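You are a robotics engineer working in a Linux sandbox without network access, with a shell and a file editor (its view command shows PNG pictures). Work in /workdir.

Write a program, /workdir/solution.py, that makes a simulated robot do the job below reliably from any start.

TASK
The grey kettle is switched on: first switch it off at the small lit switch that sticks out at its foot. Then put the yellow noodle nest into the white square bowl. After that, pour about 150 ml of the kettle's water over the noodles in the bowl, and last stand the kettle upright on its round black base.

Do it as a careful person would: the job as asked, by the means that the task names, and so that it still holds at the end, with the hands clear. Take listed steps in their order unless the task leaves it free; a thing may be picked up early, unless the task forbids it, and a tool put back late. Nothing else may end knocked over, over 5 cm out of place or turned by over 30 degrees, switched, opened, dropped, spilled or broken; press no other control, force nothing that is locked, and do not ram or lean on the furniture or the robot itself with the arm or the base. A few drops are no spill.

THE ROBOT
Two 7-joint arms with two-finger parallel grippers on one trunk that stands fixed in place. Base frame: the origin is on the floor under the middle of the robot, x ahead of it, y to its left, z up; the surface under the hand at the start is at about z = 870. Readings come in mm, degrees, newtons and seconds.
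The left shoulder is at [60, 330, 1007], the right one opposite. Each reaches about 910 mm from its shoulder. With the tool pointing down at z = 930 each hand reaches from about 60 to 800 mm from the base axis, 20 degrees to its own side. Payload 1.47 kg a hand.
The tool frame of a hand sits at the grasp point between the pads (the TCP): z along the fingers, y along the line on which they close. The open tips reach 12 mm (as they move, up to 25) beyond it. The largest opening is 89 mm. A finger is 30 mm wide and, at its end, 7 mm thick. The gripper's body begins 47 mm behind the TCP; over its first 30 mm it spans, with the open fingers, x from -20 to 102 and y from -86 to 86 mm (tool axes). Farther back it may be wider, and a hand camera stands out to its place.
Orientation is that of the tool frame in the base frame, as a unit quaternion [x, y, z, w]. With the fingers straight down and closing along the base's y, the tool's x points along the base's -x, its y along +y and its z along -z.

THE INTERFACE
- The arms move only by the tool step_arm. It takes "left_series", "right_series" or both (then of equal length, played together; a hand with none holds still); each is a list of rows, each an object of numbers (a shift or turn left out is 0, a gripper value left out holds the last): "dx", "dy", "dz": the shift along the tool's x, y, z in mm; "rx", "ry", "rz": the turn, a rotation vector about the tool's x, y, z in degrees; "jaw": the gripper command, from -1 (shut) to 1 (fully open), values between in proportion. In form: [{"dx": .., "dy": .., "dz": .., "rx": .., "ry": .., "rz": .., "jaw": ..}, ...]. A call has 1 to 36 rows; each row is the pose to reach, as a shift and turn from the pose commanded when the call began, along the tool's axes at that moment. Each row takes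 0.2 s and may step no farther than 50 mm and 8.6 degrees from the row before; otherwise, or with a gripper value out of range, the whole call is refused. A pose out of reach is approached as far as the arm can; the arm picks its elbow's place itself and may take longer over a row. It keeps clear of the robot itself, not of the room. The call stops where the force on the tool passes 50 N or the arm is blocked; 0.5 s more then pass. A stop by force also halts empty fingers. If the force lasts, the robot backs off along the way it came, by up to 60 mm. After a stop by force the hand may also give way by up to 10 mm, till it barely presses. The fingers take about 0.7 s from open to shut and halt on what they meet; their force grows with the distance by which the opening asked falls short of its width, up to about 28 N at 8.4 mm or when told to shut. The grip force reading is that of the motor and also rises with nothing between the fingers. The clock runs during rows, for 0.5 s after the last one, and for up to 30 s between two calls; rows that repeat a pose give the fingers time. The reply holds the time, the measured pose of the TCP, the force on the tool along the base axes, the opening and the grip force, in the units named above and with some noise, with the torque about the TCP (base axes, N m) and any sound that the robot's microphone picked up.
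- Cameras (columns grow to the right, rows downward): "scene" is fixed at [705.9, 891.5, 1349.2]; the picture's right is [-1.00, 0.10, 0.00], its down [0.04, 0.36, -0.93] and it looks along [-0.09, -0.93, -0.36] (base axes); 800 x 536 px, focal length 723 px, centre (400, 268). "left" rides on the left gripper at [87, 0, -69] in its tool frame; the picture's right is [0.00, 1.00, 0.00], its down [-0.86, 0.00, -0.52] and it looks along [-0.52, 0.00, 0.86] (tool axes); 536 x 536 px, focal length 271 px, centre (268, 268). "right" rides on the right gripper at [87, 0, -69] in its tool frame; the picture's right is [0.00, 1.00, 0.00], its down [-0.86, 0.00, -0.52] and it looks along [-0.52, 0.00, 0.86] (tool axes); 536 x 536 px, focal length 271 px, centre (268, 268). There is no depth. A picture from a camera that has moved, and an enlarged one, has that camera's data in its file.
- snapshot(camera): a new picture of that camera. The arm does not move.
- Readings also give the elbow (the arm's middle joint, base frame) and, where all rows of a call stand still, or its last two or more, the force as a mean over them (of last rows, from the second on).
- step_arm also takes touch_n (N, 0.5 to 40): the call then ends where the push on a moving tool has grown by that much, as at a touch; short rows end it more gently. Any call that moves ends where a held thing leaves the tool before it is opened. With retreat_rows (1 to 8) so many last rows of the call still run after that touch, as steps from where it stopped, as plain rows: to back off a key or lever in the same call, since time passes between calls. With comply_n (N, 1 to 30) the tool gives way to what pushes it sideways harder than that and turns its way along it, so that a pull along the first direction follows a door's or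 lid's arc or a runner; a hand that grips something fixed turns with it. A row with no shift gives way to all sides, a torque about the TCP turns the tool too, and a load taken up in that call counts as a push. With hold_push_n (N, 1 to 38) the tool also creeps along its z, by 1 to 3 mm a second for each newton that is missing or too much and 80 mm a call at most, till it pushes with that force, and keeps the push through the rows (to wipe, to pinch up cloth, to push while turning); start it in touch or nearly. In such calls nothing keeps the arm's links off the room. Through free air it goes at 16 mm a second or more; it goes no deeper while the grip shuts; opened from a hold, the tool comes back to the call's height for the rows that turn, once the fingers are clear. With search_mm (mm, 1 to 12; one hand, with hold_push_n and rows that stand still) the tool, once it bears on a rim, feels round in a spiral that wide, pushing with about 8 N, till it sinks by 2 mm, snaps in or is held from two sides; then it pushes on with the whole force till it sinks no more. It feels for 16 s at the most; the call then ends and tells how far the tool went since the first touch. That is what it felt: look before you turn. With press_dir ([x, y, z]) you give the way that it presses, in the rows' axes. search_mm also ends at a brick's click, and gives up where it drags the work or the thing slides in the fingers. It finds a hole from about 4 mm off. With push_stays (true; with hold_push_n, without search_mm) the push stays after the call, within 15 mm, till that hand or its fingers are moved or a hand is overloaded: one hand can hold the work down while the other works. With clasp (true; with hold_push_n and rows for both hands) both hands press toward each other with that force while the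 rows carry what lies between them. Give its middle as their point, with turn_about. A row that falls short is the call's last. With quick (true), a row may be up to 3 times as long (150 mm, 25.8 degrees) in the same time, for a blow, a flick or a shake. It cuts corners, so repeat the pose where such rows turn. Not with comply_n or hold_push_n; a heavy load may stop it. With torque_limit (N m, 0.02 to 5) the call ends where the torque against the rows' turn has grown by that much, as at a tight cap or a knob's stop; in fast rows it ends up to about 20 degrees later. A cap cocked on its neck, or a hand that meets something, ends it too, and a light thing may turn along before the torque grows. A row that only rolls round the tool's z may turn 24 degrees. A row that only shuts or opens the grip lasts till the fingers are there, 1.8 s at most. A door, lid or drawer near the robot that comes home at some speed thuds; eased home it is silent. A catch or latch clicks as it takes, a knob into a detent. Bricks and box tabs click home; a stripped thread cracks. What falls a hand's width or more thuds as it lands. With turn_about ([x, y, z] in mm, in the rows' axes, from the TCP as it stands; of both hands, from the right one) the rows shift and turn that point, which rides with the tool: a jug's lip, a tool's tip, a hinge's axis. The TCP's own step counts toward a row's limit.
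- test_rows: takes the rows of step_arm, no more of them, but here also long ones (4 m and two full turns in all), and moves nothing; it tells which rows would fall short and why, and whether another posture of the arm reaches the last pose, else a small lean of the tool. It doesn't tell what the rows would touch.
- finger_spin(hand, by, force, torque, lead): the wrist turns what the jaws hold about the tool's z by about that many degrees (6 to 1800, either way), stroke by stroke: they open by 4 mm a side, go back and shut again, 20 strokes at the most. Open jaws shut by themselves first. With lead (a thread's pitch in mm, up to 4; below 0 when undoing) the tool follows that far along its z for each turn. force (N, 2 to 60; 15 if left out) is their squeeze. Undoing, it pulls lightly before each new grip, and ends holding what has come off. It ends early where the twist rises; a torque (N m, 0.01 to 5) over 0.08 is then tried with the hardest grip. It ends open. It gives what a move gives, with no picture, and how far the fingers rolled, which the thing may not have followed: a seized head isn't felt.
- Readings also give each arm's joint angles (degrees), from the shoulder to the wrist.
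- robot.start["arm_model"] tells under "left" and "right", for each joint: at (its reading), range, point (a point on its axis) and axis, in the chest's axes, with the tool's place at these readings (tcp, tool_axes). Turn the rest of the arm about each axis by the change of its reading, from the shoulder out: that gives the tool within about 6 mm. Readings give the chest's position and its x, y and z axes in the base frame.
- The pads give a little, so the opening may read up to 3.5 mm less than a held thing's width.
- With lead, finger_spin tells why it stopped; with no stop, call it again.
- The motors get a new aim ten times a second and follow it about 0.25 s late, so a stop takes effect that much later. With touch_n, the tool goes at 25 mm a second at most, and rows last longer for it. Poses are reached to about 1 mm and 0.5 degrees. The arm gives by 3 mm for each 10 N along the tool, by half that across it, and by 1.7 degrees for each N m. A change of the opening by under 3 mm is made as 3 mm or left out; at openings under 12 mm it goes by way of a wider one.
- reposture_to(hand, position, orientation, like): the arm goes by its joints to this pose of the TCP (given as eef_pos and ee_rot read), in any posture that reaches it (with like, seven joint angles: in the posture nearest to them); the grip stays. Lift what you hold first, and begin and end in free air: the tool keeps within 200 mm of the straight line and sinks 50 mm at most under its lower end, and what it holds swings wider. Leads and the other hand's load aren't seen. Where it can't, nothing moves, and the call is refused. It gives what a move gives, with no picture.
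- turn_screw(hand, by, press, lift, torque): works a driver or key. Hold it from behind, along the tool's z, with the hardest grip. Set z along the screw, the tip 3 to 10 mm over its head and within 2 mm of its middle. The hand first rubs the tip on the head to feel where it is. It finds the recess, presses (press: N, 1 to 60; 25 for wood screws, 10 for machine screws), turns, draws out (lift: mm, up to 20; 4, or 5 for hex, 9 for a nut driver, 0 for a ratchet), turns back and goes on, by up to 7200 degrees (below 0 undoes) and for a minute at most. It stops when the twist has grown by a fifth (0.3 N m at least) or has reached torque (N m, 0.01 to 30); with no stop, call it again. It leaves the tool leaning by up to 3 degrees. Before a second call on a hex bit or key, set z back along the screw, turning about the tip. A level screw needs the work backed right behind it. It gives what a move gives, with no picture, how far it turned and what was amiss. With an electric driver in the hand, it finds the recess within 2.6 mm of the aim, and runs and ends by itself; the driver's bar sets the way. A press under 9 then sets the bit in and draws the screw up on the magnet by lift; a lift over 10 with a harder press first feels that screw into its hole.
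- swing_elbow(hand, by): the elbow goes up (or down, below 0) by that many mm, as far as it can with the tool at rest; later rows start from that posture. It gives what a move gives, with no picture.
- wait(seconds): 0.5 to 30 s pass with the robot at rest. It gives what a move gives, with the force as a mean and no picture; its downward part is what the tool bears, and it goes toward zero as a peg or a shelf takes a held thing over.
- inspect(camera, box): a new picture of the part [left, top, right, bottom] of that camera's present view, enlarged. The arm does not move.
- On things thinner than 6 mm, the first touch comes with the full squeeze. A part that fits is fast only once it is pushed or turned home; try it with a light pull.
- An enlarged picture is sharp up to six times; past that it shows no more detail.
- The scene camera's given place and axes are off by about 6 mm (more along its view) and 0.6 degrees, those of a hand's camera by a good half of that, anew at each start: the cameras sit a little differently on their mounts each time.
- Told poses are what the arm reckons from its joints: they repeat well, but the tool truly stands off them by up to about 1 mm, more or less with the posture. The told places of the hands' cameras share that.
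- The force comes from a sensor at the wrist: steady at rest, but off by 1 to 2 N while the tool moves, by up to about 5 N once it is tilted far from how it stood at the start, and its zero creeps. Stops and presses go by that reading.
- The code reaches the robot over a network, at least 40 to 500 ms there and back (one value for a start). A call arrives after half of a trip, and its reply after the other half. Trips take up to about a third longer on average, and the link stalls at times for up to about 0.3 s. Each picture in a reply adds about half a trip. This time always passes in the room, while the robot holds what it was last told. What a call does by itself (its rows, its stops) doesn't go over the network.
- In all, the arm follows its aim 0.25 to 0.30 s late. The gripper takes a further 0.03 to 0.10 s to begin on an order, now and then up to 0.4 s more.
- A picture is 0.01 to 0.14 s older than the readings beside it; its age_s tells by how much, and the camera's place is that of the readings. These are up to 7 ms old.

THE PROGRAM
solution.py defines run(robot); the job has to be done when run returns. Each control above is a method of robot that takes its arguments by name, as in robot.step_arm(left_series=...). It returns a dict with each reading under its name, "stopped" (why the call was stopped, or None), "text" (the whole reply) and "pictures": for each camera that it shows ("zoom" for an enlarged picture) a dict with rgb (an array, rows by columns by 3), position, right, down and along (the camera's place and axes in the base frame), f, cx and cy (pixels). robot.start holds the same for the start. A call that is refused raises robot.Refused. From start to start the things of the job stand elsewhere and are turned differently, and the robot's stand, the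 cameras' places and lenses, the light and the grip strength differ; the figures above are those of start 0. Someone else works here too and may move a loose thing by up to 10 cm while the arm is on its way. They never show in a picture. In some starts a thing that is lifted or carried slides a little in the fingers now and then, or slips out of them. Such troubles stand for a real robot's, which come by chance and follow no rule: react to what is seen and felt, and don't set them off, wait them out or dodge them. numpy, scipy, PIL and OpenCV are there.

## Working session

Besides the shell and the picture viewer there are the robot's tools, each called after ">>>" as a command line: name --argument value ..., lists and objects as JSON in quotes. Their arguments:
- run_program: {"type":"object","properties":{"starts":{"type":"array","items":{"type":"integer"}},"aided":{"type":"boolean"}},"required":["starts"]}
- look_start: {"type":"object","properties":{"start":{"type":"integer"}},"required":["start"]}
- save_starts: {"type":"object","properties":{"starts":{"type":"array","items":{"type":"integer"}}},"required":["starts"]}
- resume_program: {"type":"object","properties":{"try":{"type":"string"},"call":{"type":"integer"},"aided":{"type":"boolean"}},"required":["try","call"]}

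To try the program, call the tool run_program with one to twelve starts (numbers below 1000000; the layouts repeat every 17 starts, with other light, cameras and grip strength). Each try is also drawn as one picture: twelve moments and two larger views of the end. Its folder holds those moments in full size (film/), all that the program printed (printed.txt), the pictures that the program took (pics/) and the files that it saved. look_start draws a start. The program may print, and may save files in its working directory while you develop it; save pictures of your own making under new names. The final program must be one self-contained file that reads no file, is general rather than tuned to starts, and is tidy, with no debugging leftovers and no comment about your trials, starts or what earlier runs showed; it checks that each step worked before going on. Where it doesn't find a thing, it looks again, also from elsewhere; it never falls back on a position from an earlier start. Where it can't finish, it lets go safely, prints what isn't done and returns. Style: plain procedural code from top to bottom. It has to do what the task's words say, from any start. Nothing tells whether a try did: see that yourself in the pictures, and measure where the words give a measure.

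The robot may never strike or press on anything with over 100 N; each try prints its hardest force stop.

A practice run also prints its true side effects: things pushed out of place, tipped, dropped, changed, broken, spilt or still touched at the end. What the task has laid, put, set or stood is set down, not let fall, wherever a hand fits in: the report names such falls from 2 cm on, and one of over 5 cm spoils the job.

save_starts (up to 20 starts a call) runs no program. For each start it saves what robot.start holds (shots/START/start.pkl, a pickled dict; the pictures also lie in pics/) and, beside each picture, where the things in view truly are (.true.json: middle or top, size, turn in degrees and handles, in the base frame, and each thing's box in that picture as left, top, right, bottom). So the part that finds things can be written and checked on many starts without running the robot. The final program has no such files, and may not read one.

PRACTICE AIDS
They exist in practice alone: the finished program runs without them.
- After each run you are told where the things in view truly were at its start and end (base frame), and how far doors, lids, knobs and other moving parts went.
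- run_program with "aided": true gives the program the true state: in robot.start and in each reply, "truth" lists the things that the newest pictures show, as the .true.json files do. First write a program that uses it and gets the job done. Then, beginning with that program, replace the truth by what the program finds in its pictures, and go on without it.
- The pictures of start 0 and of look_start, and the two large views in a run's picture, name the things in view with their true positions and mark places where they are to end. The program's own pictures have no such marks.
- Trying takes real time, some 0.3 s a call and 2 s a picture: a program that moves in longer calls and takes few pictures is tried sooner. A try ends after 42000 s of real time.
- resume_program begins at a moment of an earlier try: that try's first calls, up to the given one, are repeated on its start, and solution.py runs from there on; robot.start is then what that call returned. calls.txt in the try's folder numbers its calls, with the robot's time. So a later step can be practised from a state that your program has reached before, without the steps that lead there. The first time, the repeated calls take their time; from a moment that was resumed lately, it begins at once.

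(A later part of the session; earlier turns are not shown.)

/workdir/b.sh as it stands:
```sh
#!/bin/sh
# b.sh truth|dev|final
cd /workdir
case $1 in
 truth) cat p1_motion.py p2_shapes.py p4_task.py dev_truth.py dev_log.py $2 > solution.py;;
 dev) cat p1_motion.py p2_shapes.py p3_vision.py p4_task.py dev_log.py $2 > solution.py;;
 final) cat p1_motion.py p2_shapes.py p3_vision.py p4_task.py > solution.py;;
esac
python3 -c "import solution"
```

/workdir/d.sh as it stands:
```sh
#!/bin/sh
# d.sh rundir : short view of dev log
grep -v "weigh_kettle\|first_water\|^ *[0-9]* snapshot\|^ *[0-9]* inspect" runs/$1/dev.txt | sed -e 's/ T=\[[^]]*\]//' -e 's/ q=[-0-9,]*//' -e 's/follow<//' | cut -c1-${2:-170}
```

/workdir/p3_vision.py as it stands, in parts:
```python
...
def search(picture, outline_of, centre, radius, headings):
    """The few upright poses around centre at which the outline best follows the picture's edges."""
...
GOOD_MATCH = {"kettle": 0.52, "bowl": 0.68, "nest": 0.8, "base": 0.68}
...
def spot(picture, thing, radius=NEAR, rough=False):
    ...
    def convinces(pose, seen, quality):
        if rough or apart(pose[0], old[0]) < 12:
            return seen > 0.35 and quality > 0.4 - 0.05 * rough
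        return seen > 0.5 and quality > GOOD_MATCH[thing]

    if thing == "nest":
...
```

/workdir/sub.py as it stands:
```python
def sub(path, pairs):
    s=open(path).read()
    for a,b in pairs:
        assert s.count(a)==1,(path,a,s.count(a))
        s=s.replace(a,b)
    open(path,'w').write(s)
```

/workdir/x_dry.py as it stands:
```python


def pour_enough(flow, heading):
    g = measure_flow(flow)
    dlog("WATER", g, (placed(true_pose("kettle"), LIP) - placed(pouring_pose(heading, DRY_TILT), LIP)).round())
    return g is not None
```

>>> run_program --starts '[100,101,102,103,104,105,106,107,108,109,110,111]' --aided true

```text
start 100: the program ran to its end; ended at 172 s after 97 calls; force stops 0; side effects: none; picture: runs/027_start100/film.png
truly, at the start (base frame, mm): kettle switch middle [764.0, -7.0, 899.0], turned to 14.0 degrees (shut 0.0, open 14.0); noodle nest middle [543.0, 104.0, 884.0], turned 139.0 degrees; square bowl middle [519.0, -151.0, 904.0], turned 12.0 degrees; kettle middle [860.0, 16.0, 984.0], turned -90.0 degrees; kitchen scale tare button middle [484.0, 205.0, 889.0], slid to -0.0 (shut 0.0, open 2.0); dish cloth middle [332.0, -194.0, 885.0], its own corners [[401.0, -81.0, 871.0], [404.0, -230.0, 874.0], [295.0, -287.0, 872.0], [184.0, -152.0, 866.0]], 40% lying open; kitchen scale middle [570.0, 260.0, 879.0], turned -90.0 degrees
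truly, at the end (base frame, mm): kettle switch middle [762.0, -7.0, 908.0], turned to 0.0 degrees (shut 0.0, open 14.0); noodle nest middle [516.0, -155.0, 889.0], turned 155.0 degrees; square bowl middle [519.0, -151.0, 904.0], turned 12.0 degrees; kettle middle [858.0, 17.0, 984.0], turned -90.0 degrees; dish cloth middle [332.0, -194.0, 885.0], its own corners [[401.0, -81.0, 871.0], [404.0, -230.0, 874.0], [295.0, -287.0, 872.0], [184.0, -152.0, 866.0]], 40% lying open; kitchen scale tare button middle [484.0, 205.0, 889.0], slid to -0.0 (shut 0.0, open 2.0)
truly, parts that move: kettle switch turns from 0 (shut) to 14 (open) degrees: 14 at the start, 0 to 14 on the way, 0 at the end; kitchen scale tare button slides from 0 (shut) to 2 (open) mm: -0 at the start, -0 to -0 on the way, -0 at the end; kettle lid turns from 0 (shut) to 82 (open) degrees: -0 at the start, -0 to -0 on the way, -0 at the end; water valve turns from 0 (shut) to 90 (open) degrees: 90 at the start, 90 to 90 on the way, 90 at the end
Done.
cpu 12.5

start 101: the program ran to its end; ended at 164 s after 90 calls; force stops 0; side effects: none; picture: runs/027_start101/film.png
truly, at the start (base frame, mm): kettle switch middle [764.0, -107.0, 899.0], turned to 14.0 degrees (shut 0.0, open 14.0); noodle nest middle [274.0, 333.0, 884.0], turned 156.0 degrees; square bowl middle [528.0, -36.0, 904.0], turned 155.0 degrees; kettle middle [860.0, -84.0, 984.0], turned -90.0 degrees; dish cloth middle [332.0, -294.0, 885.0], its own corners [[401.0, -181.0, 871.0], [404.0, -330.0, 874.0], [295.0, -387.0, 872.0], [184.0, -252.0, 866.0]], 40% lying open; kitchen scale tare button middle [484.0, 105.0, 889.0], slid to -0.0 (shut 0.0, open 2.0); kitchen scale middle [570.0, 160.0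, 879.0], turned -90.0 degrees
truly, at the end (base frame, mm): kettle switch middle [767.0, -111.0, 908.0], turned to 0.0 degrees (shut 0.0, open 14.0); noodle nest middle [529.0, -30.0, 889.0], turned 83.0 degrees; square bowl middle [529.0, -36.0, 904.0], turned 154.0 degrees; kettle middle [863.0, -87.0, 984.0], turned -90.0 degrees; measuring jug middle [350.0, 635.0, 942.0], turned -90.0 degrees; dish cloth middle [332.0, -294.0, 885.0], its own corners [[401.0, -181.0, 871.0], [404.0, -330.0, 874.0], [295.0, -387.0, 872.0], [184.0, -252.0, 866.0]], 40% lying open; tongs middle [575.0, 464.0, 885.0], turned -90.0 degrees
truly, parts that move: kettle switch turns from 0 (shut) to 14 (open) degrees: 14 at the start, 0 to 14 on the way, 0 at the end; kitchen scale tare button slides from 0 (shut) to 2 (open) mm: -0 at the start, -0 to -0 on the way, -0 at the end; kettle lid turns from 0 (shut) to 82 (open) degrees: -0 at the start, -0 to -0 on the way, -0 at the end; water valve turns from 0 (shut) to 90 (open) degrees: 90 at the start, 90 to 90 on the way, 90 at the end
Done.
cpu 12.1

start 102: the program ran to its end; ended at 234 s after 112 calls; force stops 0; side effects: none; picture: runs/027_start102/film.png
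truly, at the start (base frame, mm): kettle switch middle [814.0, -107.0, 899.0], turned to 14.0 degrees (shut 0.0, open 14.0); noodle nest middle [443.0, 294.0, 884.0], turned 33.0 degrees; square bowl middle [602.0, -63.0, 904.0], turned 5.0 degrees; kettle middle [910.0, -83.0, 984.0], turned -90.0 degrees; dish cloth middle [383.0, -294.0, 885.0], its own corners [[451.0, -181.0, 871.0], [454.0, -330.0, 874.0], [345.0, -387.0, 872.0], [234.0, -252.0, 866.0]], 40% lying open; kitchen scale tare button middle [534.0, 105.0, 889.0], slid to -0.0 (shut 0.0, open 2.0); kitchen scale middle [620.0, 160.0, 879.0], turned -90.0 degrees
truly, at the end (base frame, mm): kettle switch middle [815.0, -107.0, 908.0], turned to 0.0 degrees (shut 0.0, open 14.0); noodle nest middle [599.0, -61.0, 889.0], turned -2.0 degrees; square bowl middle [602.0, -63.0, 904.0], turned 5.0 degrees; kettle middle [912.0, -85.0, 984.0], turned -91.0 degrees; dish cloth middle [383.0, -294.0, 885.0], its own corners [[451.0, -181.0, 871.0], [454.0, -330.0, 874.0], [345.0, -387.0, 872.0], [234.0, -252.0, 866.0]], 40% lying open; tongs middle [625.0, 464.0, 885.0], turned -90.0 degrees
truly, parts that move: kettle switch turns from 0 (shut) to 14 (open) degrees: 14 at the start, 0 to 14 on the way, 0 at the end; kitchen scale tare button slides from 0 (shut) to 2 (open) mm: -0 at the start, -0 to -0 on the way, -0 at the end; kettle lid turns from 0 (shut) to 82 (open) degrees: -0 at the start, -0 to -0 on the way, -0 at the end; water valve turns from 0 (shut) to 90 (open) degrees: 90 at the start, 90 to 90 on the way, 90 at the end
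Done.
cpu 14.4

start 103: the program ran to its end; ended at 176 s after 95 calls; force stops 0; side effects: none; picture: runs/027_start103/film.png
truly, at the start (base frame, mm): kettle switch middle [814.0, -107.0, 899.0], turned to 14.0 degrees (shut 0.0, open 14.0); noodle nest middle [334.0, 357.0, 884.0], turned -137.0 degrees; square bowl middle [613.0, -20.0, 904.0], turned 168.0 degrees; kettle middle [910.0, -83.0, 984.0], turned -90.0 degrees; dish cloth middle [383.0, -294.0, 885.0], its own corners [[451.0, -181.0, 871.0], [454.0, -330.0, 874.0], [345.0, -387.0, 872.0], [234.0, -252.0, 866.0]], 40% lying open; kitchen scale tare button middle [534.0, 105.0, 889.0], slid to -0.0 (shut 0.0, open 2.0); kitchen scale middle [620.0, 160.0, 879.0], turned -90.0 degrees
truly, at the end (base frame, mm): kettle switch middle [812.0, -105.0, 908.0], turned to 0.0 degrees (shut 0.0, open 14.0); noodle nest middle [611.0, -15.0, 889.0], turned 159.0 degrees; square bowl middle [613.0, -20.0, 904.0], turned 168.0 degrees; kettle middle [909.0, -82.0, 984.0], turned -91.0 degrees; measuring jug middle [400.0, 635.0, 942.0], turned -90.0 degrees; dish cloth middle [383.0, -294.0, 885.0], its own corners [[451.0, -181.0, 871.0], [454.0, -330.0, 874.0], [345.0, -387.0, 872.0], [234.0, -252.0, 866.0]], 40% lying open; tongs middle [625.0, 464.0, 885.0], turned -90.0 degrees; tumbler middle [380.0, 850.0, 916.0], turned -90.0 degrees
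truly, parts that move: kettle switch turns from 0 (shut) to 14 (open) degrees: 14 at the start, 0 to 14 on the way, 0 at the end; kitchen scale tare button slides from 0 (shut) to 2 (open) mm: -0 at the start, -0 to -0 on the way, -0 at the end; kettle lid turns from 0 (shut) to 82 (open) degrees: -0 at the start, -0 to -0 on the way, -0 at the end; dial turns from 0 (shut) to 355 (open) degrees: 0 at the start, 0 to 0 on the way, 0 at the end; water valve turns from 0 (shut) to 90 (open) degrees: 90 at the start, 90 to 90 on the way, 90 at the end
Done.
cpu 11.1

start 104: the program ran to its end; ended at 195 s after 116 calls; force stops 0; side effects: none; picture: runs/027_start104/film.png
truly, at the start (base frame, mm): kettle switch middle [764.0, -57.0, 899.0], turned to 14.0 degrees (shut 0.0, open 14.0); noodle nest middle [344.0, 252.0, 884.0], turned -33.0 degrees; square bowl middle [606.0, -128.0, 904.0], turned 115.0 degrees; kettle middle [860.0, -34.0, 984.0], turned -90.0 degrees; dish cloth middle [332.0, -244.0, 885.0], its own corners [[401.0, -131.0, 871.0], [404.0, -280.0, 874.0], [295.0, -337.0, 872.0], [184.0, -202.0, 866.0]], 40% lying open; kitchen scale tare button middle [484.0, 155.0, 889.0], slid to -0.0 (shut 0.0, open 2.0)
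truly, at the end (base frame, mm): kettle switch middle [762.0, -56.0, 908.0], turned to 0.0 degrees (shut 0.0, open 14.0); noodle nest middle [604.0, -129.0, 889.0], turned -42.0 degrees; square bowl middle [605.0, -130.0, 904.0], turned 111.0 degrees; kettle middle [858.0, -32.0, 984.0], turned -90.0 degrees; measuring jug middle [350.0, 685.0, 942.0], turned -90.0 degrees; tongs middle [575.0, 514.0, 885.0], turned -90.0 degrees; dish cloth middle [332.0, -244.0, 885.0], its own corners [[401.0, -131.0, 871.0], [404.0, -280.0, 874.0], [295.0, -337.0, 872.0], [184.0, -202.0, 866.0]], 40% lying open
truly, parts that move: kettle switch turns from 0 (shut) to 14 (open) degrees: 14 at the start, 0 to 14 on the way, 0 at the end; kitchen scale tare button slides from 0 (shut) to 2 (open) mm: -0 at the start, -0 to -0 on the way, -0 at the end; kettle lid turns from 0 (shut) to 82 (open) degrees: -0 at the start, -0 to -0 on the way, -0 at the end; water valve turns from 0 (shut) to 90 (open) degrees: 90 at the start, 90 to 90 on the way, 90 at the end
Done.
cpu 14.0

start 105: the program ran to its end; ended at 168 s after 93 calls; force stops 0; side effects: none; picture: runs/027_start105/film.png
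truly, at the start (base frame, mm): kettle switch middle [764.0, -157.0, 899.0], turned to 14.0 degrees (shut 0.0, open 14.0); noodle nest middle [376.0, 50.0, 884.0], turned -86.0 degrees; square bowl middle [460.0, -82.0, 904.0], turned 170.0 degrees; kettle middle [860.0, -134.0, 984.0], turned -90.0 degrees; kitchen scale tare button middle [484.0, 55.0, 889.0], slid to -0.0 (shut 0.0, open 2.0); kitchen scale middle [570.0, 110.0, 879.0], turned -90.0 degrees; dish cloth middle [332.0, -344.0, 885.0], its own corners [[401.0, -231.0, 871.0], [404.0, -380.0, 874.0], [295.0, -437.0, 872.0], [184.0, -302.0, 866.0]], 40% lying open
truly, at the end (base frame, mm): kettle switch middle [765.0, -160.0, 908.0], turned to 0.0 degrees (shut 0.0, open 14.0); noodle nest middle [458.0, -81.0, 889.0], turned -99.0 degrees; square bowl middle [460.0, -82.0, 904.0], turned 170.0 degrees; kettle middle [861.0, -135.0, 984.0], turned -89.0 degrees; dish cloth middle [332.0, -344.0, 885.0], its own corners [[401.0, -231.0, 871.0], [404.0, -380.0, 874.0], [295.0, -437.0, 872.0], [184.0, -302.0, 866.0]], 40% lying open
truly, parts that move: kettle switch turns from 0 (shut) to 14 (open) degrees: 14 at the start, 0 to 14 on the way, 0 at the end; kitchen scale tare button slides from 0 (shut) to 2 (open) mm: -0 at the start, -0 to -0 on the way, -0 at the end; kettle lid turns from 0 (shut) to 82 (open) degrees: -0 at the start, -0 to -0 on the way, -0 at the end; water valve turns from 0 (shut) to 90 (open) degrees: 90 at the start, 90 to 90 on the way, 90 at the end
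Done.
cpu 11.5

start 106: the program ran to its end; ended at 176 s after 87 calls; force stops 0; side effects: none; picture: runs/027_start106/film.png
truly, at the start (base frame, mm): kettle switch middle [764.0, -57.0, 899.0], turned to 14.0 degrees (shut 0.0, open 14.0); noodle nest middle [231.0, 19.0, 884.0], turned -68.0 degrees; square bowl middle [545.0, -51.0, 904.0], turned -158.0 degrees; kettle middle [860.0, -33.0, 984.0], turned -90.0 degrees; dish cloth middle [333.0, -244.0, 885.0], its own corners [[401.0, -131.0, 871.0], [404.0, -280.0, 874.0], [295.0, -337.0, 872.0], [184.0, -202.0, 866.0]], 40% lying open; kitchen scale tare button middle [484.0, 155.0, 889.0], slid to -0.0 (shut 0.0, open 2.0); kitchen scale middle [570.0, 210.0, 879.0], turned -90.0 degrees
truly, at the end (base frame, mm): kettle switch middle [764.0, -58.0, 908.0], turned to 0.0 degrees (shut 0.0, open 14.0); noodle nest middle [543.0, -49.0, 889.0], turned -32.0 degrees; square bowl middle [545.0, -51.0, 904.0], turned -158.0 degrees; kettle middle [861.0, -34.0, 984.0], turned -91.0 degrees; dish cloth middle [333.0, -244.0, 885.0], its own corners [[401.0, -131.0, 871.0], [404.0, -280.0, 874.0], [295.0, -337.0, 872.0], [184.0, -202.0, 866.0]], 40% lying open
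truly, parts that move: kettle switch turns from 0 (shut) to 14 (open) degrees: 14 at the start, 0 to 14 on the way, 0 at the end; kitchen scale tare button slides from 0 (shut) to 2 (open) mm: -0 at the start, -0 to -0 on the way, -0 at the end; kettle lid turns from 0 (shut) to 82 (open) degrees: -0 at the start, -0 to -0 on the way, -0 at the end; water valve turns from 0 (shut) to 90 (open) degrees: 90 at the start, 90 to 90 on the way, 90 at the end
Done.
cpu 10.9

start 107: the program ran to its end; ended at 243 s after 113 calls; force stops 0; side effects: none; picture: runs/027_start107/film.png
truly, at the start (base frame, mm): kettle switch middle [764.0, -57.0, 899.0], turned to 14.0 degrees (shut 0.0, open 14.0); noodle nest middle [474.0, 370.0, 884.0], turned -163.0 degrees; square bowl middle [590.0, -140.0, 904.0], turned -139.0 degrees; kettle middle [860.0, -33.0, 984.0], turned -90.0 degrees; dish cloth middle [333.0, -244.0, 885.0], its own corners [[401.0, -131.0, 871.0], [404.0, -280.0, 874.0], [295.0, -337.0, 872.0], [184.0, -202.0, 866.0]], 40% lying open; kitchen scale tare button middle [484.0, 155.0, 889.0], slid to -0.0 (shut 0.0, open 2.0); kitchen scale middle [570.0, 210.0, 879.0], turned -90.0 degrees
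truly, at the end (base frame, mm): kettle switch middle [764.0, -55.0, 908.0], turned to 0.0 degrees (shut 0.0, open 14.0); noodle nest middle [585.0, -138.0, 889.0], turned 179.0 degrees; square bowl middle [587.0, -139.0, 904.0], turned -147.0 degrees; kettle middle [861.0, -34.0, 984.0], turned -92.0 degrees; measuring jug middle [350.0, 685.0, 942.0], turned -90.0 degrees; tongs middle [575.0, 514.0, 885.0], turned -90.0 degrees; dish cloth middle [333.0, -244.0, 885.0], its own corners [[401.0, -131.0, 871.0], [404.0, -280.0, 874.0], [295.0, -337.0, 872.0], [184.0, -202.0, 866.0]], 40% lying open
truly, parts that move: kettle switch turns from 0 (shut) to 14 (open) degrees: 14 at the start, 0 to 14 on the way, 0 at the end; kitchen scale tare button slides from 0 (shut) to 2 (open) mm: -0 at the start, -0 to -0 on the way, -0 at the end; kettle lid turns from 0 (shut) to 82 (open) degrees: -0 at the start, -0 to -0 on the way, -0 at the end; dial turns from 0 (shut) to 355 (open) degrees: 0 at the start, 0 to 0 on the way, 0 at the end; water valve turns from 0 (shut) to 90 (open) degrees: 90 at the start, 90 to 90 on the way, 90 at the end
Done.
cpu 12.9

start 108: the program ran to its end; ended at 157 s after 88 calls; force stops 0; side effects: none; picture: runs/027_start108/film.png
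truly, at the start (base frame, mm): kettle switch middle [764.0, -157.0, 899.0], turned to 14.0 degrees (shut 0.0, open 14.0); noodle nest middle [232.0, 173.0, 884.0], turned -15.0 degrees; square bowl middle [585.0, -93.0, 904.0], turned -12.0 degrees; kettle middle [860.0, -133.0, 984.0], turned -90.0 degrees; dish cloth middle [333.0, -344.0, 885.0], its own corners [[401.0, -231.0, 871.0], [404.0, -380.0, 874.0], [295.0, -437.0, 872.0], [184.0, -302.0, 866.0]], 40% lying open; kitchen scale tare button middle [484.0, 55.0, 889.0], slid to -0.0 (shut 0.0, open 2.0)
truly, at the end (base frame, mm): kettle switch middle [768.0, -161.0, 908.0], turned to 0.0 degrees (shut 0.0, open 14.0); noodle nest middle [584.0, -88.0, 889.0], turned -28.0 degrees; square bowl middle [586.0, -92.0, 904.0], turned -11.0 degrees; kettle middle [864.0, -136.0, 984.0], turned -89.0 degrees; measuring jug middle [350.0, 585.0, 942.0], turned -90.0 degrees; dish cloth middle [333.0, -344.0, 885.0], its own corners [[401.0, -231.0, 871.0], [404.0, -380.0, 874.0], [295.0, -437.0, 872.0], [184.0, -302.0, 866.0]], 40% lying open; tongs middle [575.0, 414.0, 885.0], turned -90.0 degrees; tumbler middle [330.0, 800.0, 916.0], turned -90.0 degrees; used plate middle [562.0, 730.0, 881.0], turned -90.0 degrees
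truly, parts that move: kettle switch turns from 0 (shut) to 14 (open) degrees: 14 at the start, 0 to 14 on the way, 0 at the end; kitchen scale tare button slides from 0 (shut) to 2 (open) mm: -0 at the start, -0 to -0 on the way, -0 at the end; kettle lid turns from 0 (shut) to 82 (open) degrees: -0 at the start, -0 to -0 on the way, -0 at the end; dial turns from 0 (shut) to 355 (open) degrees: 0 at the start, 0 to 0 on the way, 0 at the end; water valve turns from 0 (shut) to 90 (open) degrees: 90 at the start, 90 to 90 on the way, 90 at the end
Done.
cpu 11.8

start 109: the program ran to its end; ended at 157 s after 88 calls; force stops 0; side effects: none; picture: runs/027_start109/film.png
truly, at the start (base frame, mm): kettle switch middle [764.0, -107.0, 899.0], turned to 14.0 degrees (shut 0.0, open 14.0); noodle nest middle [385.0, 218.0, 884.0], turned 113.0 degrees; square bowl middle [555.0, -163.0, 904.0], turned -116.0 degrees; kettle middle [860.0, -84.0, 984.0], turned -90.0 degrees; dish cloth middle [332.0, -294.0, 885.0], its own corners [[401.0, -181.0, 871.0], [404.0, -330.0, 874.0], [295.0, -387.0, 872.0], [184.0, -252.0, 866.0]], 40% lying open; kitchen scale tare button middle [484.0, 105.0, 889.0], slid to -0.0 (shut 0.0, open 2.0); kitchen scale middle [570.0, 160.0, 879.0], turned -90.0 degrees
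truly, at the end (base frame, mm): kettle switch middle [763.0, -109.0, 908.0], turned to 0.0 degrees (shut 0.0, open 14.0); noodle nest middle [554.0, -159.0, 889.0], turned 62.0 degrees; square bowl middle [555.0, -163.0, 904.0], turned -116.0 degrees; kettle middle [860.0, -85.0, 984.0], turned -90.0 degrees; measuring jug middle [350.0, 635.0, 942.0], turned -90.0 degrees; dish cloth middle [332.0, -294.0, 885.0], its own corners [[401.0, -181.0, 871.0], [404.0, -330.0, 874.0], [295.0, -387.0, 872.0], [184.0, -252.0, 866.0]], 40% lying open; tongs middle [575.0, 464.0, 885.0], turned -90.0 degrees; tumbler middle [330.0, 850.0, 916.0], turned -90.0 degrees; used plate middle [562.0, 780.0, 881.0], turned -90.0 degrees
truly, parts that move: kettle switch turns from 0 (shut) to 14 (open) degrees: 14 at the start, 0 to 14 on the way, 0 at the end; kitchen scale tare button slides from 0 (shut) to 2 (open) mm: -0 at the start, -0 to -0 on the way, -0 at the end; kettle lid turns from 0 (shut) to 82 (open) degrees: -0 at the start, -0 to -0 on the way, -0 at the end; water valve turns from 0 (shut) to 90 (open) degrees: 90 at the start, 90 to 90 on the way, 90 at the end
Done.
cpu 12.8

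start 110: the program ran to its end; ended at 184 s after 98 calls; force stops 0; side effects: none; picture: runs/027_start110/film.png
truly, at the start (base frame, mm): kettle switch middle [764.0, -7.0, 899.0], turned to 14.0 degrees (shut 0.0, open 14.0); noodle nest middle [331.0, 110.0, 884.0], turned 107.0 degrees; square bowl middle [510.0, -173.0, 904.0], turned -132.0 degrees; kettle middle [860.0, 16.0, 984.0], turned -90.0 degrees; dish cloth middle [332.0, -194.0, 885.0], its own corners [[401.0, -81.0, 871.0], [404.0, -230.0, 874.0], [295.0, -287.0, 872.0], [184.0, -152.0, 866.0]], 40% lying open; kitchen scale tare button middle [484.0, 205.0, 889.0], slid to -0.0 (shut 0.0, open 2.0); kitchen scale middle [570.0, 260.0, 879.0], turned -90.0 degrees
truly, at the end (base frame, mm): kettle switch middle [766.0, -9.0, 908.0], turned to 0.0 degrees (shut 0.0, open 14.0); noodle nest middle [508.0, -176.0, 889.0], turned 51.0 degrees; square bowl middle [510.0, -173.0, 904.0], turned -132.0 degrees; kettle middle [863.0, 15.0, 984.0], turned -90.0 degrees; dish cloth middle [332.0, -194.0, 885.0], its own corners [[401.0, -81.0, 871.0], [404.0, -230.0, 874.0], [295.0, -287.0, 872.0], [184.0, -152.0, 866.0]], 40% lying open; kitchen scale tare button middle [484.0, 205.0, 889.0], slid to -0.0 (shut 0.0, open 2.0)
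truly, parts that move: kettle switch turns from 0 (shut) to 14 (open) degrees: 14 at the start, 0 to 14 on the way, 0 at the end; kitchen scale tare button slides from 0 (shut) to 2 (open) mm: -0 at the start, -0 to -0 on the way, -0 at the end; kettle lid turns from 0 (shut) to 82 (open) degrees: -0 at the start, -0 to -0 on the way, -0 at the end; water valve turns from 0 (shut) to 90 (open) degrees: 90 at the start, 90 to 90 on the way, 90 at the end
Done.
cpu 14.8

start 111: the program ran to its end; ended at 180 s after 97 calls; force stops 0; side effects: none; picture: runs/027_start111/film.png
truly, at the start (base frame, mm): kettle switch middle [764.0, -7.0, 899.0], turned to 14.0 degrees (shut 0.0, open 14.0); noodle nest middle [272.0, 41.0, 884.0], turned 121.0 degrees; square bowl middle [521.0, -77.0, 904.0], turned 159.0 degrees; kettle middle [860.0, 16.0, 984.0], turned -90.0 degrees; dish cloth middle [332.0, -194.0, 885.0], its own corners [[401.0, -81.0, 871.0], [404.0, -230.0, 874.0], [295.0, -287.0, 872.0], [184.0, -152.0, 866.0]], 40% lying open; kitchen scale tare button middle [484.0, 205.0, 889.0], slid to -0.0 (shut 0.0, open 2.0)
truly, at the end (base frame, mm): kettle switch middle [763.0, -9.0, 908.0], turned to 0.0 degrees (shut 0.0, open 14.0); noodle nest middle [519.0, -75.0, 889.0], turned 108.0 degrees; square bowl middle [521.0, -77.0, 904.0], turned 159.0 degrees; kettle middle [860.0, 16.0, 984.0], turned -90.0 degrees; dish cloth middle [332.0, -194.0, 885.0], its own corners [[401.0, -81.0, 871.0], [404.0, -230.0, 874.0], [295.0, -287.0, 872.0], [184.0, -152.0, 866.0]], 40% lying open
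truly, parts that move: kettle switch turns from 0 (shut) to 14 (open) degrees: 14 at the start, 0 to 14 on the way, 0 at the end; kitchen scale tare button slides from 0 (shut) to 2 (open) mm: -0 at the start, -0 to -0 on the way, -0 at the end; kettle lid turns from 0 (shut) to 82 (open) degrees: -0 at the start, -0 to -0 on the way, -0 at the end; water valve turns from 0 (shut) to 90 (open) degrees: 90 at the start, 90 to 90 on the way, 90 at the end
Done.
cpu 14.1
```

```bash
cd /workdir && python3 summ3.py 027 | cut -c1-230; ./b.sh final; grep -n "truth\|DEV\|open(" solution.py
```

```text
start100 t 171.9 n 97 click 31.0 grips 1 lifts 1 griperr 8 [4. 3. 2. 1. 1. 1.] spoterr 8 0 [-3. -4. -1.] Done. | 
start101 t 163.9 n 90 click 29.4 grips 1 lifts 1 griperr 7 [2. 8. 4. 1. 1. 2.] spoterr 8 0 [-7.  3.  5.] Done. | 
start102 t 233.9 n 112 click 27.9 grips 2 lifts 1 griperr 9 [3. 4. 2. 1. 1. 1.] spoterr 16 0 [-5. -3.  1.] Done. | 
start103 t 176.4 n 95 click 23.8 grips 1 lifts 1 griperr 9 [2. 2. 4. 1. 1. 1.] spoterr 5 0 [-2. -3. -1.] Done. | 
start104 t 194.7 n 115 click 40.5 grips 1 lifts 1 griperr 8 [2. 2. 2. 1. 1. 1.] spoterr 5 bowl@22.2 bowl@58.8 0 [-3. -3. -1.] Done. | 
       REFUSED reposture_to it found no way there; nothing moved
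start105 t 167.7 n 93 click 33.3 grips 1 lifts 1 griperr 7 [1. 2. 4. 1. 1. 1.] spoterr 15 0 [-4.  2.  4.] Done. | 
start106 t 176.2 n 87 click 24.9 grips 1 lifts 1 griperr 7 [2. 4. 3. 1. 1. 1.] spoterr 3 0 [-5.  2.  3.] Done. | 
start107 t 242.7 n 113 click 49.7 grips 1 lifts 1 griperr 7 [5. 3. 2. 1. 1. 1.] spoterr 5 bowl@24.0 bowl@71.7 0 [-5.  3.  8.] Done. | 
start108 t 157.0 n 88 click 22.2 grips 1 lifts 1 griperr 7 [1. 1. 1. 0. 1. 4.] spoterr 8 0 [-2.  4.  4.] Done. | 
start109 t 157.1 n 88 click 21.4 grips 1 lifts 1 griperr 7 [1. 2. 2. 1. 1. 2.] spoterr 5 0 [-4.  4.  5.] Done. | 
start110 t 183.8 n 97 click 35.8 grips 1 lifts 1 griperr 8 [2. 4. 2. 1. 0. 1.] spoterr 16 0 [ 0. -1.  2.] Done. | 
       REFUSED reposture_to it found no way there; nothing moved
start111 t 179.9 n 97 click 35.8 grips 1 lifts 1 griperr 8 [2. 6. 2. 1. 1. 1.] spoterr 3 0 [-7. -2. -0.] Done. | 
```

```bash
cd /workdir && ./d.sh 027_start102 190 | sed -n 14,75p
```

```text
  8  22.9 [34] set_gap<flip_switch r p=[ 803.9 -111.9  905.5] F=[ 0.4 -0.2  0.4] gap=25.9/27
  9  25.8 [39] flip_switch<switch_off r p=[ 804.5 -111.1  915.8] F=[ 3.8 -0.1  1.6] gap=25.9/28
      ~ kettle switch [ 813.  -107.   905.     3.9    0. ] 
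 10  27.9 [42] set_gap<flip_switch r p=[ 803.8 -110.9  915.5] F=[0.5 0.  0.3] gap=41.6/0 heard: click
      ~ kettle switch [ 813. -107.  908.    0.    0.] 
 11  30.8 [44] move<flip_switch r p=[ 730.8 -153.6 1023.6] F=[0. 0. 0.] gap=41.6/0
      SPOT bowl False [600. -47.] err [-1.7 15.8  0.6] 0.20/0.56* 0.31/0.00 0.40/0.00 0.45/0.36
      SPOT kettle True [907. -51.] err [-2.6  0.7  0.3] 0.76/0.74*
 13  33.8 [48] move<park r p=[ 689.8 -165.2 1109.8] F=[0.5 0.1 0.2] gap=41.6/0
 14  36.0 [50] swing<park<reach_nest r p=[ 339.4 -520.8 1170. ] F=[ 0.2 -0.1  0.1] gap=41.6/0
 15  39.9 [53] swing<travel<hover l p=[ 440.7  306.6 1109.7] F=[ 0.4  0.1 -0.4] gap=88.9/0
 16  41.6 [55] move<travel l p=[ 440.4  306.  1010.4] F=[ 0.  -0.2  0. ] gap=81.9/0
      SPOT nest True [444. 296.] err [1.3 1.7 0. ] 1.00/1.00*
 18  43.5 [57] move<hover l p=[ 444.5  295.4 1009.4] F=[-0.1  0.2 -0.6] gap=81.9/0
      SPOT nest True [445. 295.] err [1.6 1.1 0. ] 1.00/1.00*
 20  45.5 [64] move<reach_nest l p=[444.3 295.9 940.8] F=[-0.1  0.1 -0.3] gap=81.9/0
      SPOT nest True [445. 295.] err [2.  0.7 0. ] 1.00/0.97*
 22  47.5 [67] move<grip_nest l p=[445.  293.4 928. ] F=[ 0.1  0.  -0.1] gap=81.9/0
 23  49.6 [69] feel<grip_nest l p=[444.7 294.9 897.9] F=[ 0.2 -0.1 -0.6] gap=81.9/0
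 24  51.8 [72] set_gap<<genexpr> l p=[444.7 295.  898.4] F=[ 0.1 -0.  -0. ] gap=60.9/8
 25  54.5 [77] move<rise_clear l p=[ 444.9  294.9 1033.3] F=[ 0.2  0.  -0.8] gap=60.9/8
      ~ noodle nest [ 443.  295. 1019.    0.    0.] 33.0
 26  59.8 [84] move<hover l p=[ 601.4  -46.7 1033.7] F=[ 0.5  0.1 -1. ] gap=60.9/8
      ~ noodle nest [ 600.  -46. 1019.    0.    0.] -1.0
      SPOT bowl True [601. -63.] err [-1.   0.5 -0.3] 0.71/0.47 0.76/0.93* 0.68/0.00 0.49/0.00
 28  66.3 [95] move<hover l p=[ 444.4  295.2 1008.4] F=[ 0.2 -0.3 -1. ] gap=60.9/8
      ~ noodle nest [443. 295. 994.   0.   0.] 33.0
 29  71.7 [101] feel<bring_nest l p=[444.9 295.2 898.3] F=[ 0.3  0.1 -0.5] gap=60.9/8
      ~ noodle nest [443. 295. 884.   0.   0.] 33.0
 30  73.6 [104] set_gap<nest_into_bowl l p=[444.9 295.2 898.4] F=[ 0.2  0.1 -0.3] gap=67.2/0
 31  76.3 [106] move<rise_clear l p=[ 444.8  294.3 1034.9] F=[ 0.4 -0.1 -0.4] gap=67.2/0
 32  78.3 [107] set_gap<nest_into_bowl l p=[ 444.7  294.3 1034.7] F=[ 0.1 -0.1 -0.3] gap=81.9/0
      SPOT nest True [444. 296.] err [1.2 1.2 0. ] 1.00/1.00*
 34  80.7 [111] move<hover l p=[ 444.7  296.6 1010.7] F=[0.4 0.  0. ] gap=81.9/0
      SPOT nest True [445. 296.] err [1.6 1.4 0. ] 1.00/1.00*
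      SPOT nest True [445. 296.] err [1.7 1.4 0. ] 1.00/1.00*
 37  84.1 [115] move<reach_nest l p=[445.1 296.2 939.3] F=[ 0.2 -0.1  0.2] gap=81.9/0
      SPOT nest True [445. 296.] err [2.5 0.5 0. ] 1.00/0.96*
 39  86.0 [117] move<grip_nest l p=[444.6 295.5 927.2] F=[ 0.9 -0.1  0.2] gap=81.9/0
 40  88.2 [119] feel<grip_nest l p=[445.6 295.4 898.6] F=[ 0.6 -0.4 -0.3] gap=81.9/0
 41  90.7 [121] set_gap<<genexpr> l p=[445.5 295.5 899.3] F=[0.2 0.  1.3] gap=61.2/7
 42  93.5 [124] move<rise_clear l p=[ 445.9  295.3 1034.1] F=[ 0.7  0.  -0.8] gap=61.2/6
      ~ noodle nest [ 444.  295. 1019.    0.    0.] 33.0
 43  99.0 [130] move<hover l p=[ 601.3  -62.3 1032. ] F=[ 0.3  0.1 -1. ] gap=61.2/7
      ~ noodle nest [ 599.  -61. 1017.    0.    1.] -2.0
      SPOT bowl True [602. -62.] err [-0.4  0.6 -0.4] 0.69/0.93*
 45 101.5 [135] move<enter_bowl l p=[602.2 -62.3 981.5] F=[ 0.5 -0.1 -0.5] gap=61.2/7
      ~ noodle nest [600. -61. 966.   0.   0.] -2.0
      SPOT bowl True [602. -62.] err [-0.1  0.6  0. ] 0.56/0.89*
 47 103.3 [137] move<enter_bowl l p=[602.  -62.7 969.2] F=[ 0.2  0.  -0.9] gap=61.2/7
      ~ noodle nest [600. -61. 954.   0.   1.] -1.0
 48 107.0 [141] feel<enter_bowl l p=[601.1 -61.9 905.1] F=[ 0.  -0.2 -0.3] gap=61.2/7
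      ~ noodle nest [599. -61. 890.   0.   1.] -2.0
 49 108.9 [144] set_gap<nest_into_bowl l p=[601.4 -62.2 906.4] F=[ 0.8 -0.2  2.1] gap=67.2/0
 50 111.5 [146] move<rise_clear l p=[ 600.6  -61.4 1032.5] F=[ 0.4  0.2 -0.3] gap=67.5/0
 51 113.4 [148] set_gap<nest_into_bowl l p=[ 600.7  -61.3 1032.6] F=[ 0.4  0.2 -0.3] gap=81.5/0
      SPOT nest True [599. -60.] err [0.2 0.5 0. ] 1.00/1.00*
      SPOT bowl True [601. -62.] err [-0.7  0.6 -0.6] 1.00/0.93*
 54 116.5 [151] move<park l p=[ 569.6  -39.  1110.5] F=[ 0.3 -0.1 -0.2] gap=81.5/0
 55 119.0 [153] swing<park<nest_into_bowl l p=[ 339.3  520.6 1169.3] F=[ 1.  -0.1 -0.4] gap=81.5/0
 56 121.6 [155] swing<travel<go_to_view r p=[ 640.  -113.8 1130. ] F=[0.2 0.5 0.1] gap=41.6/0
      SPOT kettle True [907. -50.] err [-2.6  1.8  0.8] 1.00/0.75*
```

```bash
cd /workdir && for s in 027_start102 027_start105 027_start110 026_start88 026_start93; do echo == $s; grep SPOT runs/$s/dev.txt | python3 -c "
import sys,re
for i,l in enumerate(sys.stdin):
    m=re.search(r'err \[([^\]]*)\]',l)
    if m:
        v=[float(x) for x in m.group(1).split()]
        if (v[0]**2+v[1]**2)**.5>8 or i<5: print(i,l.strip()[:150])
"; done
```

```text
== 027_start102
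0 SPOT kettle True [901. -39.] err [-9.  12.2  8.9] 1.00/0.04 1.00/0.66* 1.00/0.72* 1.00/0.67*
1 SPOT bowl True [595. -48.] err [-7.2 14.6 -1. ] 1.00/0.30 1.00/1.00* 1.00/0.00 1.00/0.34
2 SPOT nest True [441. 306.] err [-2.5 12.3  0. ] 0.00/0.00 1.00/1.00* 1.00/1.00* 1.00/1.00*
3 SPOT kettle True [907. -50.] err [-2.7  1.5  1. ] 1.00/0.32 1.00/0.79* 1.00/0.78* 1.00/0.55
4 SPOT bowl True [600. -47.] err [-1.7 15.8  0.6] 0.36/0.55* 0.38/1.00 0.36/0.52* 1.00/0.23
5 SPOT bowl False [600. -47.] err [-1.7 15.8  0.6] 0.21/0.71* 0.31/0.00 0.41/0.00 0.24/0.58
7 SPOT bowl False [600. -47.] err [-1.7 15.8  0.6] 0.00/0.00* 0.45/0.25 0.38/0.40 0.69/0.15
9 SPOT bowl False [600. -47.] err [-1.7 15.8  0.6] 0.20/0.56* 0.31/0.00 0.40/0.00 0.45/0.36
== 027_start105
0 SPOT kettle True [861. -87.] err [ 1.4 15.9 -1.7] 0.00/0.00 1.00/0.55* 1.00/0.57* 1.00/0.26
1 SPOT bowl True [467. -68.] err [ 6.9 14.1 -0.7] 1.00/0.24 1.00/0.86* 1.00/0.49 1.00/0.26
2 SPOT nest True [384.  60.] err [7.8 9.6 0. ] 0.00/0.00 1.00/1.00* 1.00/1.00* 1.00/1.00*
3 SPOT kettle True [ 859. -103.] err [-1.5 -0.6  0.7] 1.00/0.15 1.00/0.64* 1.00/0.58* 1.00/0.33
4 SPOT bowl False [467. -68.] err [ 6.9 14.1 -0.7] 0.17/0.64* 0.16/0.69 0.19/0.67* 0.00/0.00
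5 SPOT bowl True [467. -69.] err [ 7.  13.  -0.7] 1.00/0.89*
== 027_start110
0 SPOT kettle True [857.  52.] err [-2.6  4.1  0.2] 0.00/0.00 1.00/0.81* 1.00/0.80* 1.00/0.84*
1 SPOT bowl True [ 514. -186.] err [  3.9 -13.4   1.7] 0.00/0.00 1.00/0.70 0.65/0.00 1.00/0.80*
2 SPOT nest True [328. 105.] err [-2.8 -4.6  0. ] 0.00/0.00 1.00/1.00* 1.00/1.00 1.00/1.00
3 SPOT kettle True [860.  47.] err [-0.1 -0.6  0.4] 1.00/0.60*
4 SPOT bowl False [ 514. -186.] err [  3.9 -13.4   1.7] 0.00/0.00* 0.00/0.00 0.00/0.00 0.00/0.00
5 SPOT bowl True [ 515. -188.] err [  5.2 -14.7   0.9] 1.00/0.79*
== 026_start88
0 SPOT kettle True [852. -62.] err [-7.9 40.3 -3.9] 1.00/0.07 1.00/0.45 1.00/0.44 1.00/0.57*
1 SPOT bowl True [468. -52.] err [ 7.8 30.2  1.6] 0.00/0.00 1.00/0.72* 1.00/0.49 1.00/0.00
2 SPOT nest True [385.  72.] err [ 9.1 21.8  0. ] 0.00/0.00 1.00/1.00* 1.00/1.00* 1.00/1.00*
3 SPOT kettle True [ 859. -105.] err [-1.2 -2.4 -0.3] 1.00/0.04 1.00/0.72* 1.00/0.66* 1.00/0.15
4 SPOT bowl False [468. -52.] err [ 7.8 30.2  1.6] 0.00/0.00* 0.61/0.00 0.36/0.00 0.31/0.00
5 SPOT bowl True [468. -52.] err [ 7.9 29.9  1.9] 1.00/0.70*
13 SPOT nest True [377.  64.] err [ 1.4 13.8  0. ] 1.00/0.87*
== 026_start93
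0 SPOT kettle True [868.  32.] err [  8.1 -16.4  -0.8] 1.00/0.08 1.00/0.48 1.00/0.64* 1.00/0.45
1 SPOT bowl True [ 517. -185.] err [  7.2 -12.3  -0.3] 1.00/0.00 1.00/1.00* 1.00/0.00 1.00/0.00
2 SPOT nest True [340.  90.] err [  8.9 -20.1   0. ] 0.00/0.00 1.00/0.99* 1.00/0.99* 1.00/0.99*
3 SPOT kettle True [857.  51.] err [-3.4  2.7  0.9] 1.00/0.08 1.00/0.70* 1.00/0.65* 1.00/0.26
4 SPOT bowl False [ 517. -185.] err [  7.2 -12.3  -0.3] 0.00/0.00* 0.00/0.00 0.00/0.00 0.00/0.00
5 SPOT bowl True [ 517. -185.] err [  7.5 -12.   -0.3] 1.00/1.00*
```

```bash
cd /workdir && grep -H SPOT runs/02[2-7]_*/dev.txt | python3 -c "
import sys,re
n=0
for l in sys.stdin:
    m=re.search(r'SPOT (\w+) (\w+) .* err \[([^\]]*)\] (.*)',l)
    if not m: continue
    n+=1
    v=[float(x) for x in m.group(3).split()]
    c=re.findall(r'([\d.]+)/([\d.]+)(\*?)',m.group(4))
    if any(0.3<float(s)<=0.5 and float(q)>0.8 and not st for s,q,st in c): print(l.strip()[5:170])
print(n)
"
echo; echo weak accepted with large errors
grep -H SPOT runs/02[3-7]_*/dev.txt | python3 -c "
import sys,re
last=None;k=0
for l in sys.stdin:
    f=l.split(':')[0]
    if f!=last: last=f;k=0
    k+=1
    m=re.search(r'SPOT (\w+) (\w+) .* err \[([^\]]*)\] (.*)',l)
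    if not m or k<=3 or m.group(2)!='True': continue
    v=[float(x) for x in m.group(3).split()]
    if (v[0]**2+v[1]**2)**.5>9: print(k,l.strip()[5:170])
"
```

```text
022_start27/dev.txt:      SPOT bowl True [624. 117.] err [ 42.9 155.4 -29.9] 0.36/0.83 0.41/0.82* 0.30/0.42 0.70/0.39
023_start44/dev.txt:      SPOT bowl False [591. -36.] err [ 4.9 -0.8 -0. ] 0.31/0.96 0.35/0.00 0.69/0.33 0.41/0.00
024_start51/dev.txt:      SPOT bowl False [612. -88.] err [  9.8 -24.5  -1. ] 0.70/0.20* 0.44/0.91 0.00/0.00 0.41/0.67
024_start57/dev.txt:      SPOT bowl False [598. -74.] err [12.6 19.2  1.3] 0.42/0.38 0.44/1.00 0.39/0.00 0.44/0.57
024_start58/dev.txt:      SPOT bowl False [ 575. -142.] err [20.1 21.  -0.3] 0.00/0.00* 0.40/1.00 0.34/0.70 0.44/0.00
024_start67/dev.txt:      SPOT bowl False [518. -27.] err [-9.8  8.7 -1. ] 0.29/0.65* 0.34/1.00 0.35/0.64 0.33/0.50
025_start77/dev.txt:      SPOT bowl False [524. -91.] err [  3.2 -14.3  -0.3] 0.00/0.00* 0.33/1.00 0.29/0.57 0.23/0.72
025_start85/dev.txt:      SPOT bowl True [585. -64.] err [-16.5  -1.4  -4.4] 0.38/0.40 0.45/1.00 0.42/0.68 0.38/0.43*
025_start86/dev.txt:      SPOT bowl False [619. -10.] err [ 6.5 10.2  0.4] 0.31/0.72* 0.33/1.00 0.50/0.00 0.31/0.76*
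027_start101/dev.txt:      SPOT bowl False [521. -10.] err [-7.  25.6 -0.6] 0.33/0.42* 0.40/0.94 0.72/0.00 0.47/0.45
027_start102/dev.txt:      SPOT bowl True [600. -47.] err [-1.7 15.8  0.6] 0.36/0.55* 0.38/1.00 0.36/0.52* 1.00/0.23
2396

weak accepted with large errors
25 023_start35/dev.txt:      SPOT base True [902. -46.] err [-8.1  6.5  0. ] 1.00/0.65 1.00/0.71 1.00/0.72* 1.00/0.62*
6 023_start50/dev.txt:      SPOT bowl True [535. -43.] err [ 6.9 -6.5  0.2] 1.00/0.85*
6 023_start59/dev.txt:      SPOT bowl True [ 512. -189.] err [  2.3 -15.8   0.5] 1.00/0.81*
14 024_start52/dev.txt:      SPOT nest True [378. 312.] err [-4.3 14.5  0. ] 0.00/0.00 1.00/1.00* 1.00/1.00* 1.00/1.00*
6 024_start54/dev.txt:      SPOT bowl True [474. -76.] err [13.9  5.9 -0.3] 1.00/1.00*
6 024_start58/dev.txt:      SPOT bowl True [ 575. -143.] err [19.8 19.6  0.2] 1.00/0.86*
16 024_start58/dev.txt:      SPOT nest True [400. 281.] err [-5.4  8.1  0. ] 0.00/0.03 0.76/0.94 0.75/0.98* 0.76/0.93
6 024_start62/dev.txt:      SPOT bowl True [ 528. -104.] err [ 24.6 -41.9   3.1] 1.00/0.76*
6 024_start67/dev.txt:      SPOT bowl True [518. -28.] err [-9.8  8.  -1. ] 1.00/0.94*
6 024_start76/dev.txt:      SPOT bowl True [ 505. -161.] err [-4.8 12.4  0.1] 1.00/0.91*
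6 025_start77/dev.txt:      SPOT bowl True [524. -91.] err [  3.2 -13.9  -0.2] 1.00/0.91*
6 025_start83/dev.txt:      SPOT bowl True [ 516. -133.] err [-2.7 17.7 -1.2] 0.93/0.86*
25 025_start83/dev.txt:      SPOT bowl True [ 518. -162.] err [ -0.9 -11.2  -1.2] 0.82/0.67 0.72/0.93* 1.00/0.39 0.74/0.63
26 025_start83/dev.txt:      SPOT bowl True [ 518. -162.] err [ -1.2 -11.   -1.6] 0.78/0.85*
27 025_start83/dev.txt:      SPOT bowl True [ 518. -162.] err [ -1.2 -10.7  -1.5] 0.85/0.88*
6 025_start84/dev.txt:      SPOT bowl True [525. -67.] err [ -3.3 -31.2  -1.6] 1.00/0.93*
5 025_start85/dev.txt:      SPOT bowl True [585. -64.] err [-16.5  -1.4  -4.4] 0.38/0.40 0.45/1.00 0.42/0.68 0.38/0.43*
6 026_start88/dev.txt:      SPOT bowl True [468. -52.] err [ 7.9 29.9  1.9] 1.00/0.70*
14 026_start88/dev.txt:      SPOT nest True [377.  64.] err [ 1.4 13.8  0. ] 1.00/0.87*
6 026_start93/dev.txt:      SPOT bowl True [ 517. -185.] err [  7.5 -12.   -0.3] 1.00/1.00*
5 027_start102/dev.txt:      SPOT bowl True [600. -47.] err [-1.7 15.8  0.6] 0.36/0.55* 0.38/1.00 0.36/0.52* 1.00/0.23
6 027_start105/dev.txt:      SPOT bowl True [467. -69.] err [ 7.  13.  -0.7] 1.00/0.89*
6 027_start110/dev.txt:      SPOT bowl True [ 515. -188.] err [  5.2 -14.7   0.9] 1.00/0.79*
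```

```bash
cd /workdir && python3 - <<'EOF'
from sub import sub
sub('p3_vision.py', [
('''        return seen > 0.5 and quality > GOOD_MATCH[thing]
''','''        return seen > 0.35 and quality > (GOOD_MATCH[thing] if seen > 0.5 else 0.9)
'''),
])
EOF
./b.sh dev x_dry.py
```

```text
(no output)
```

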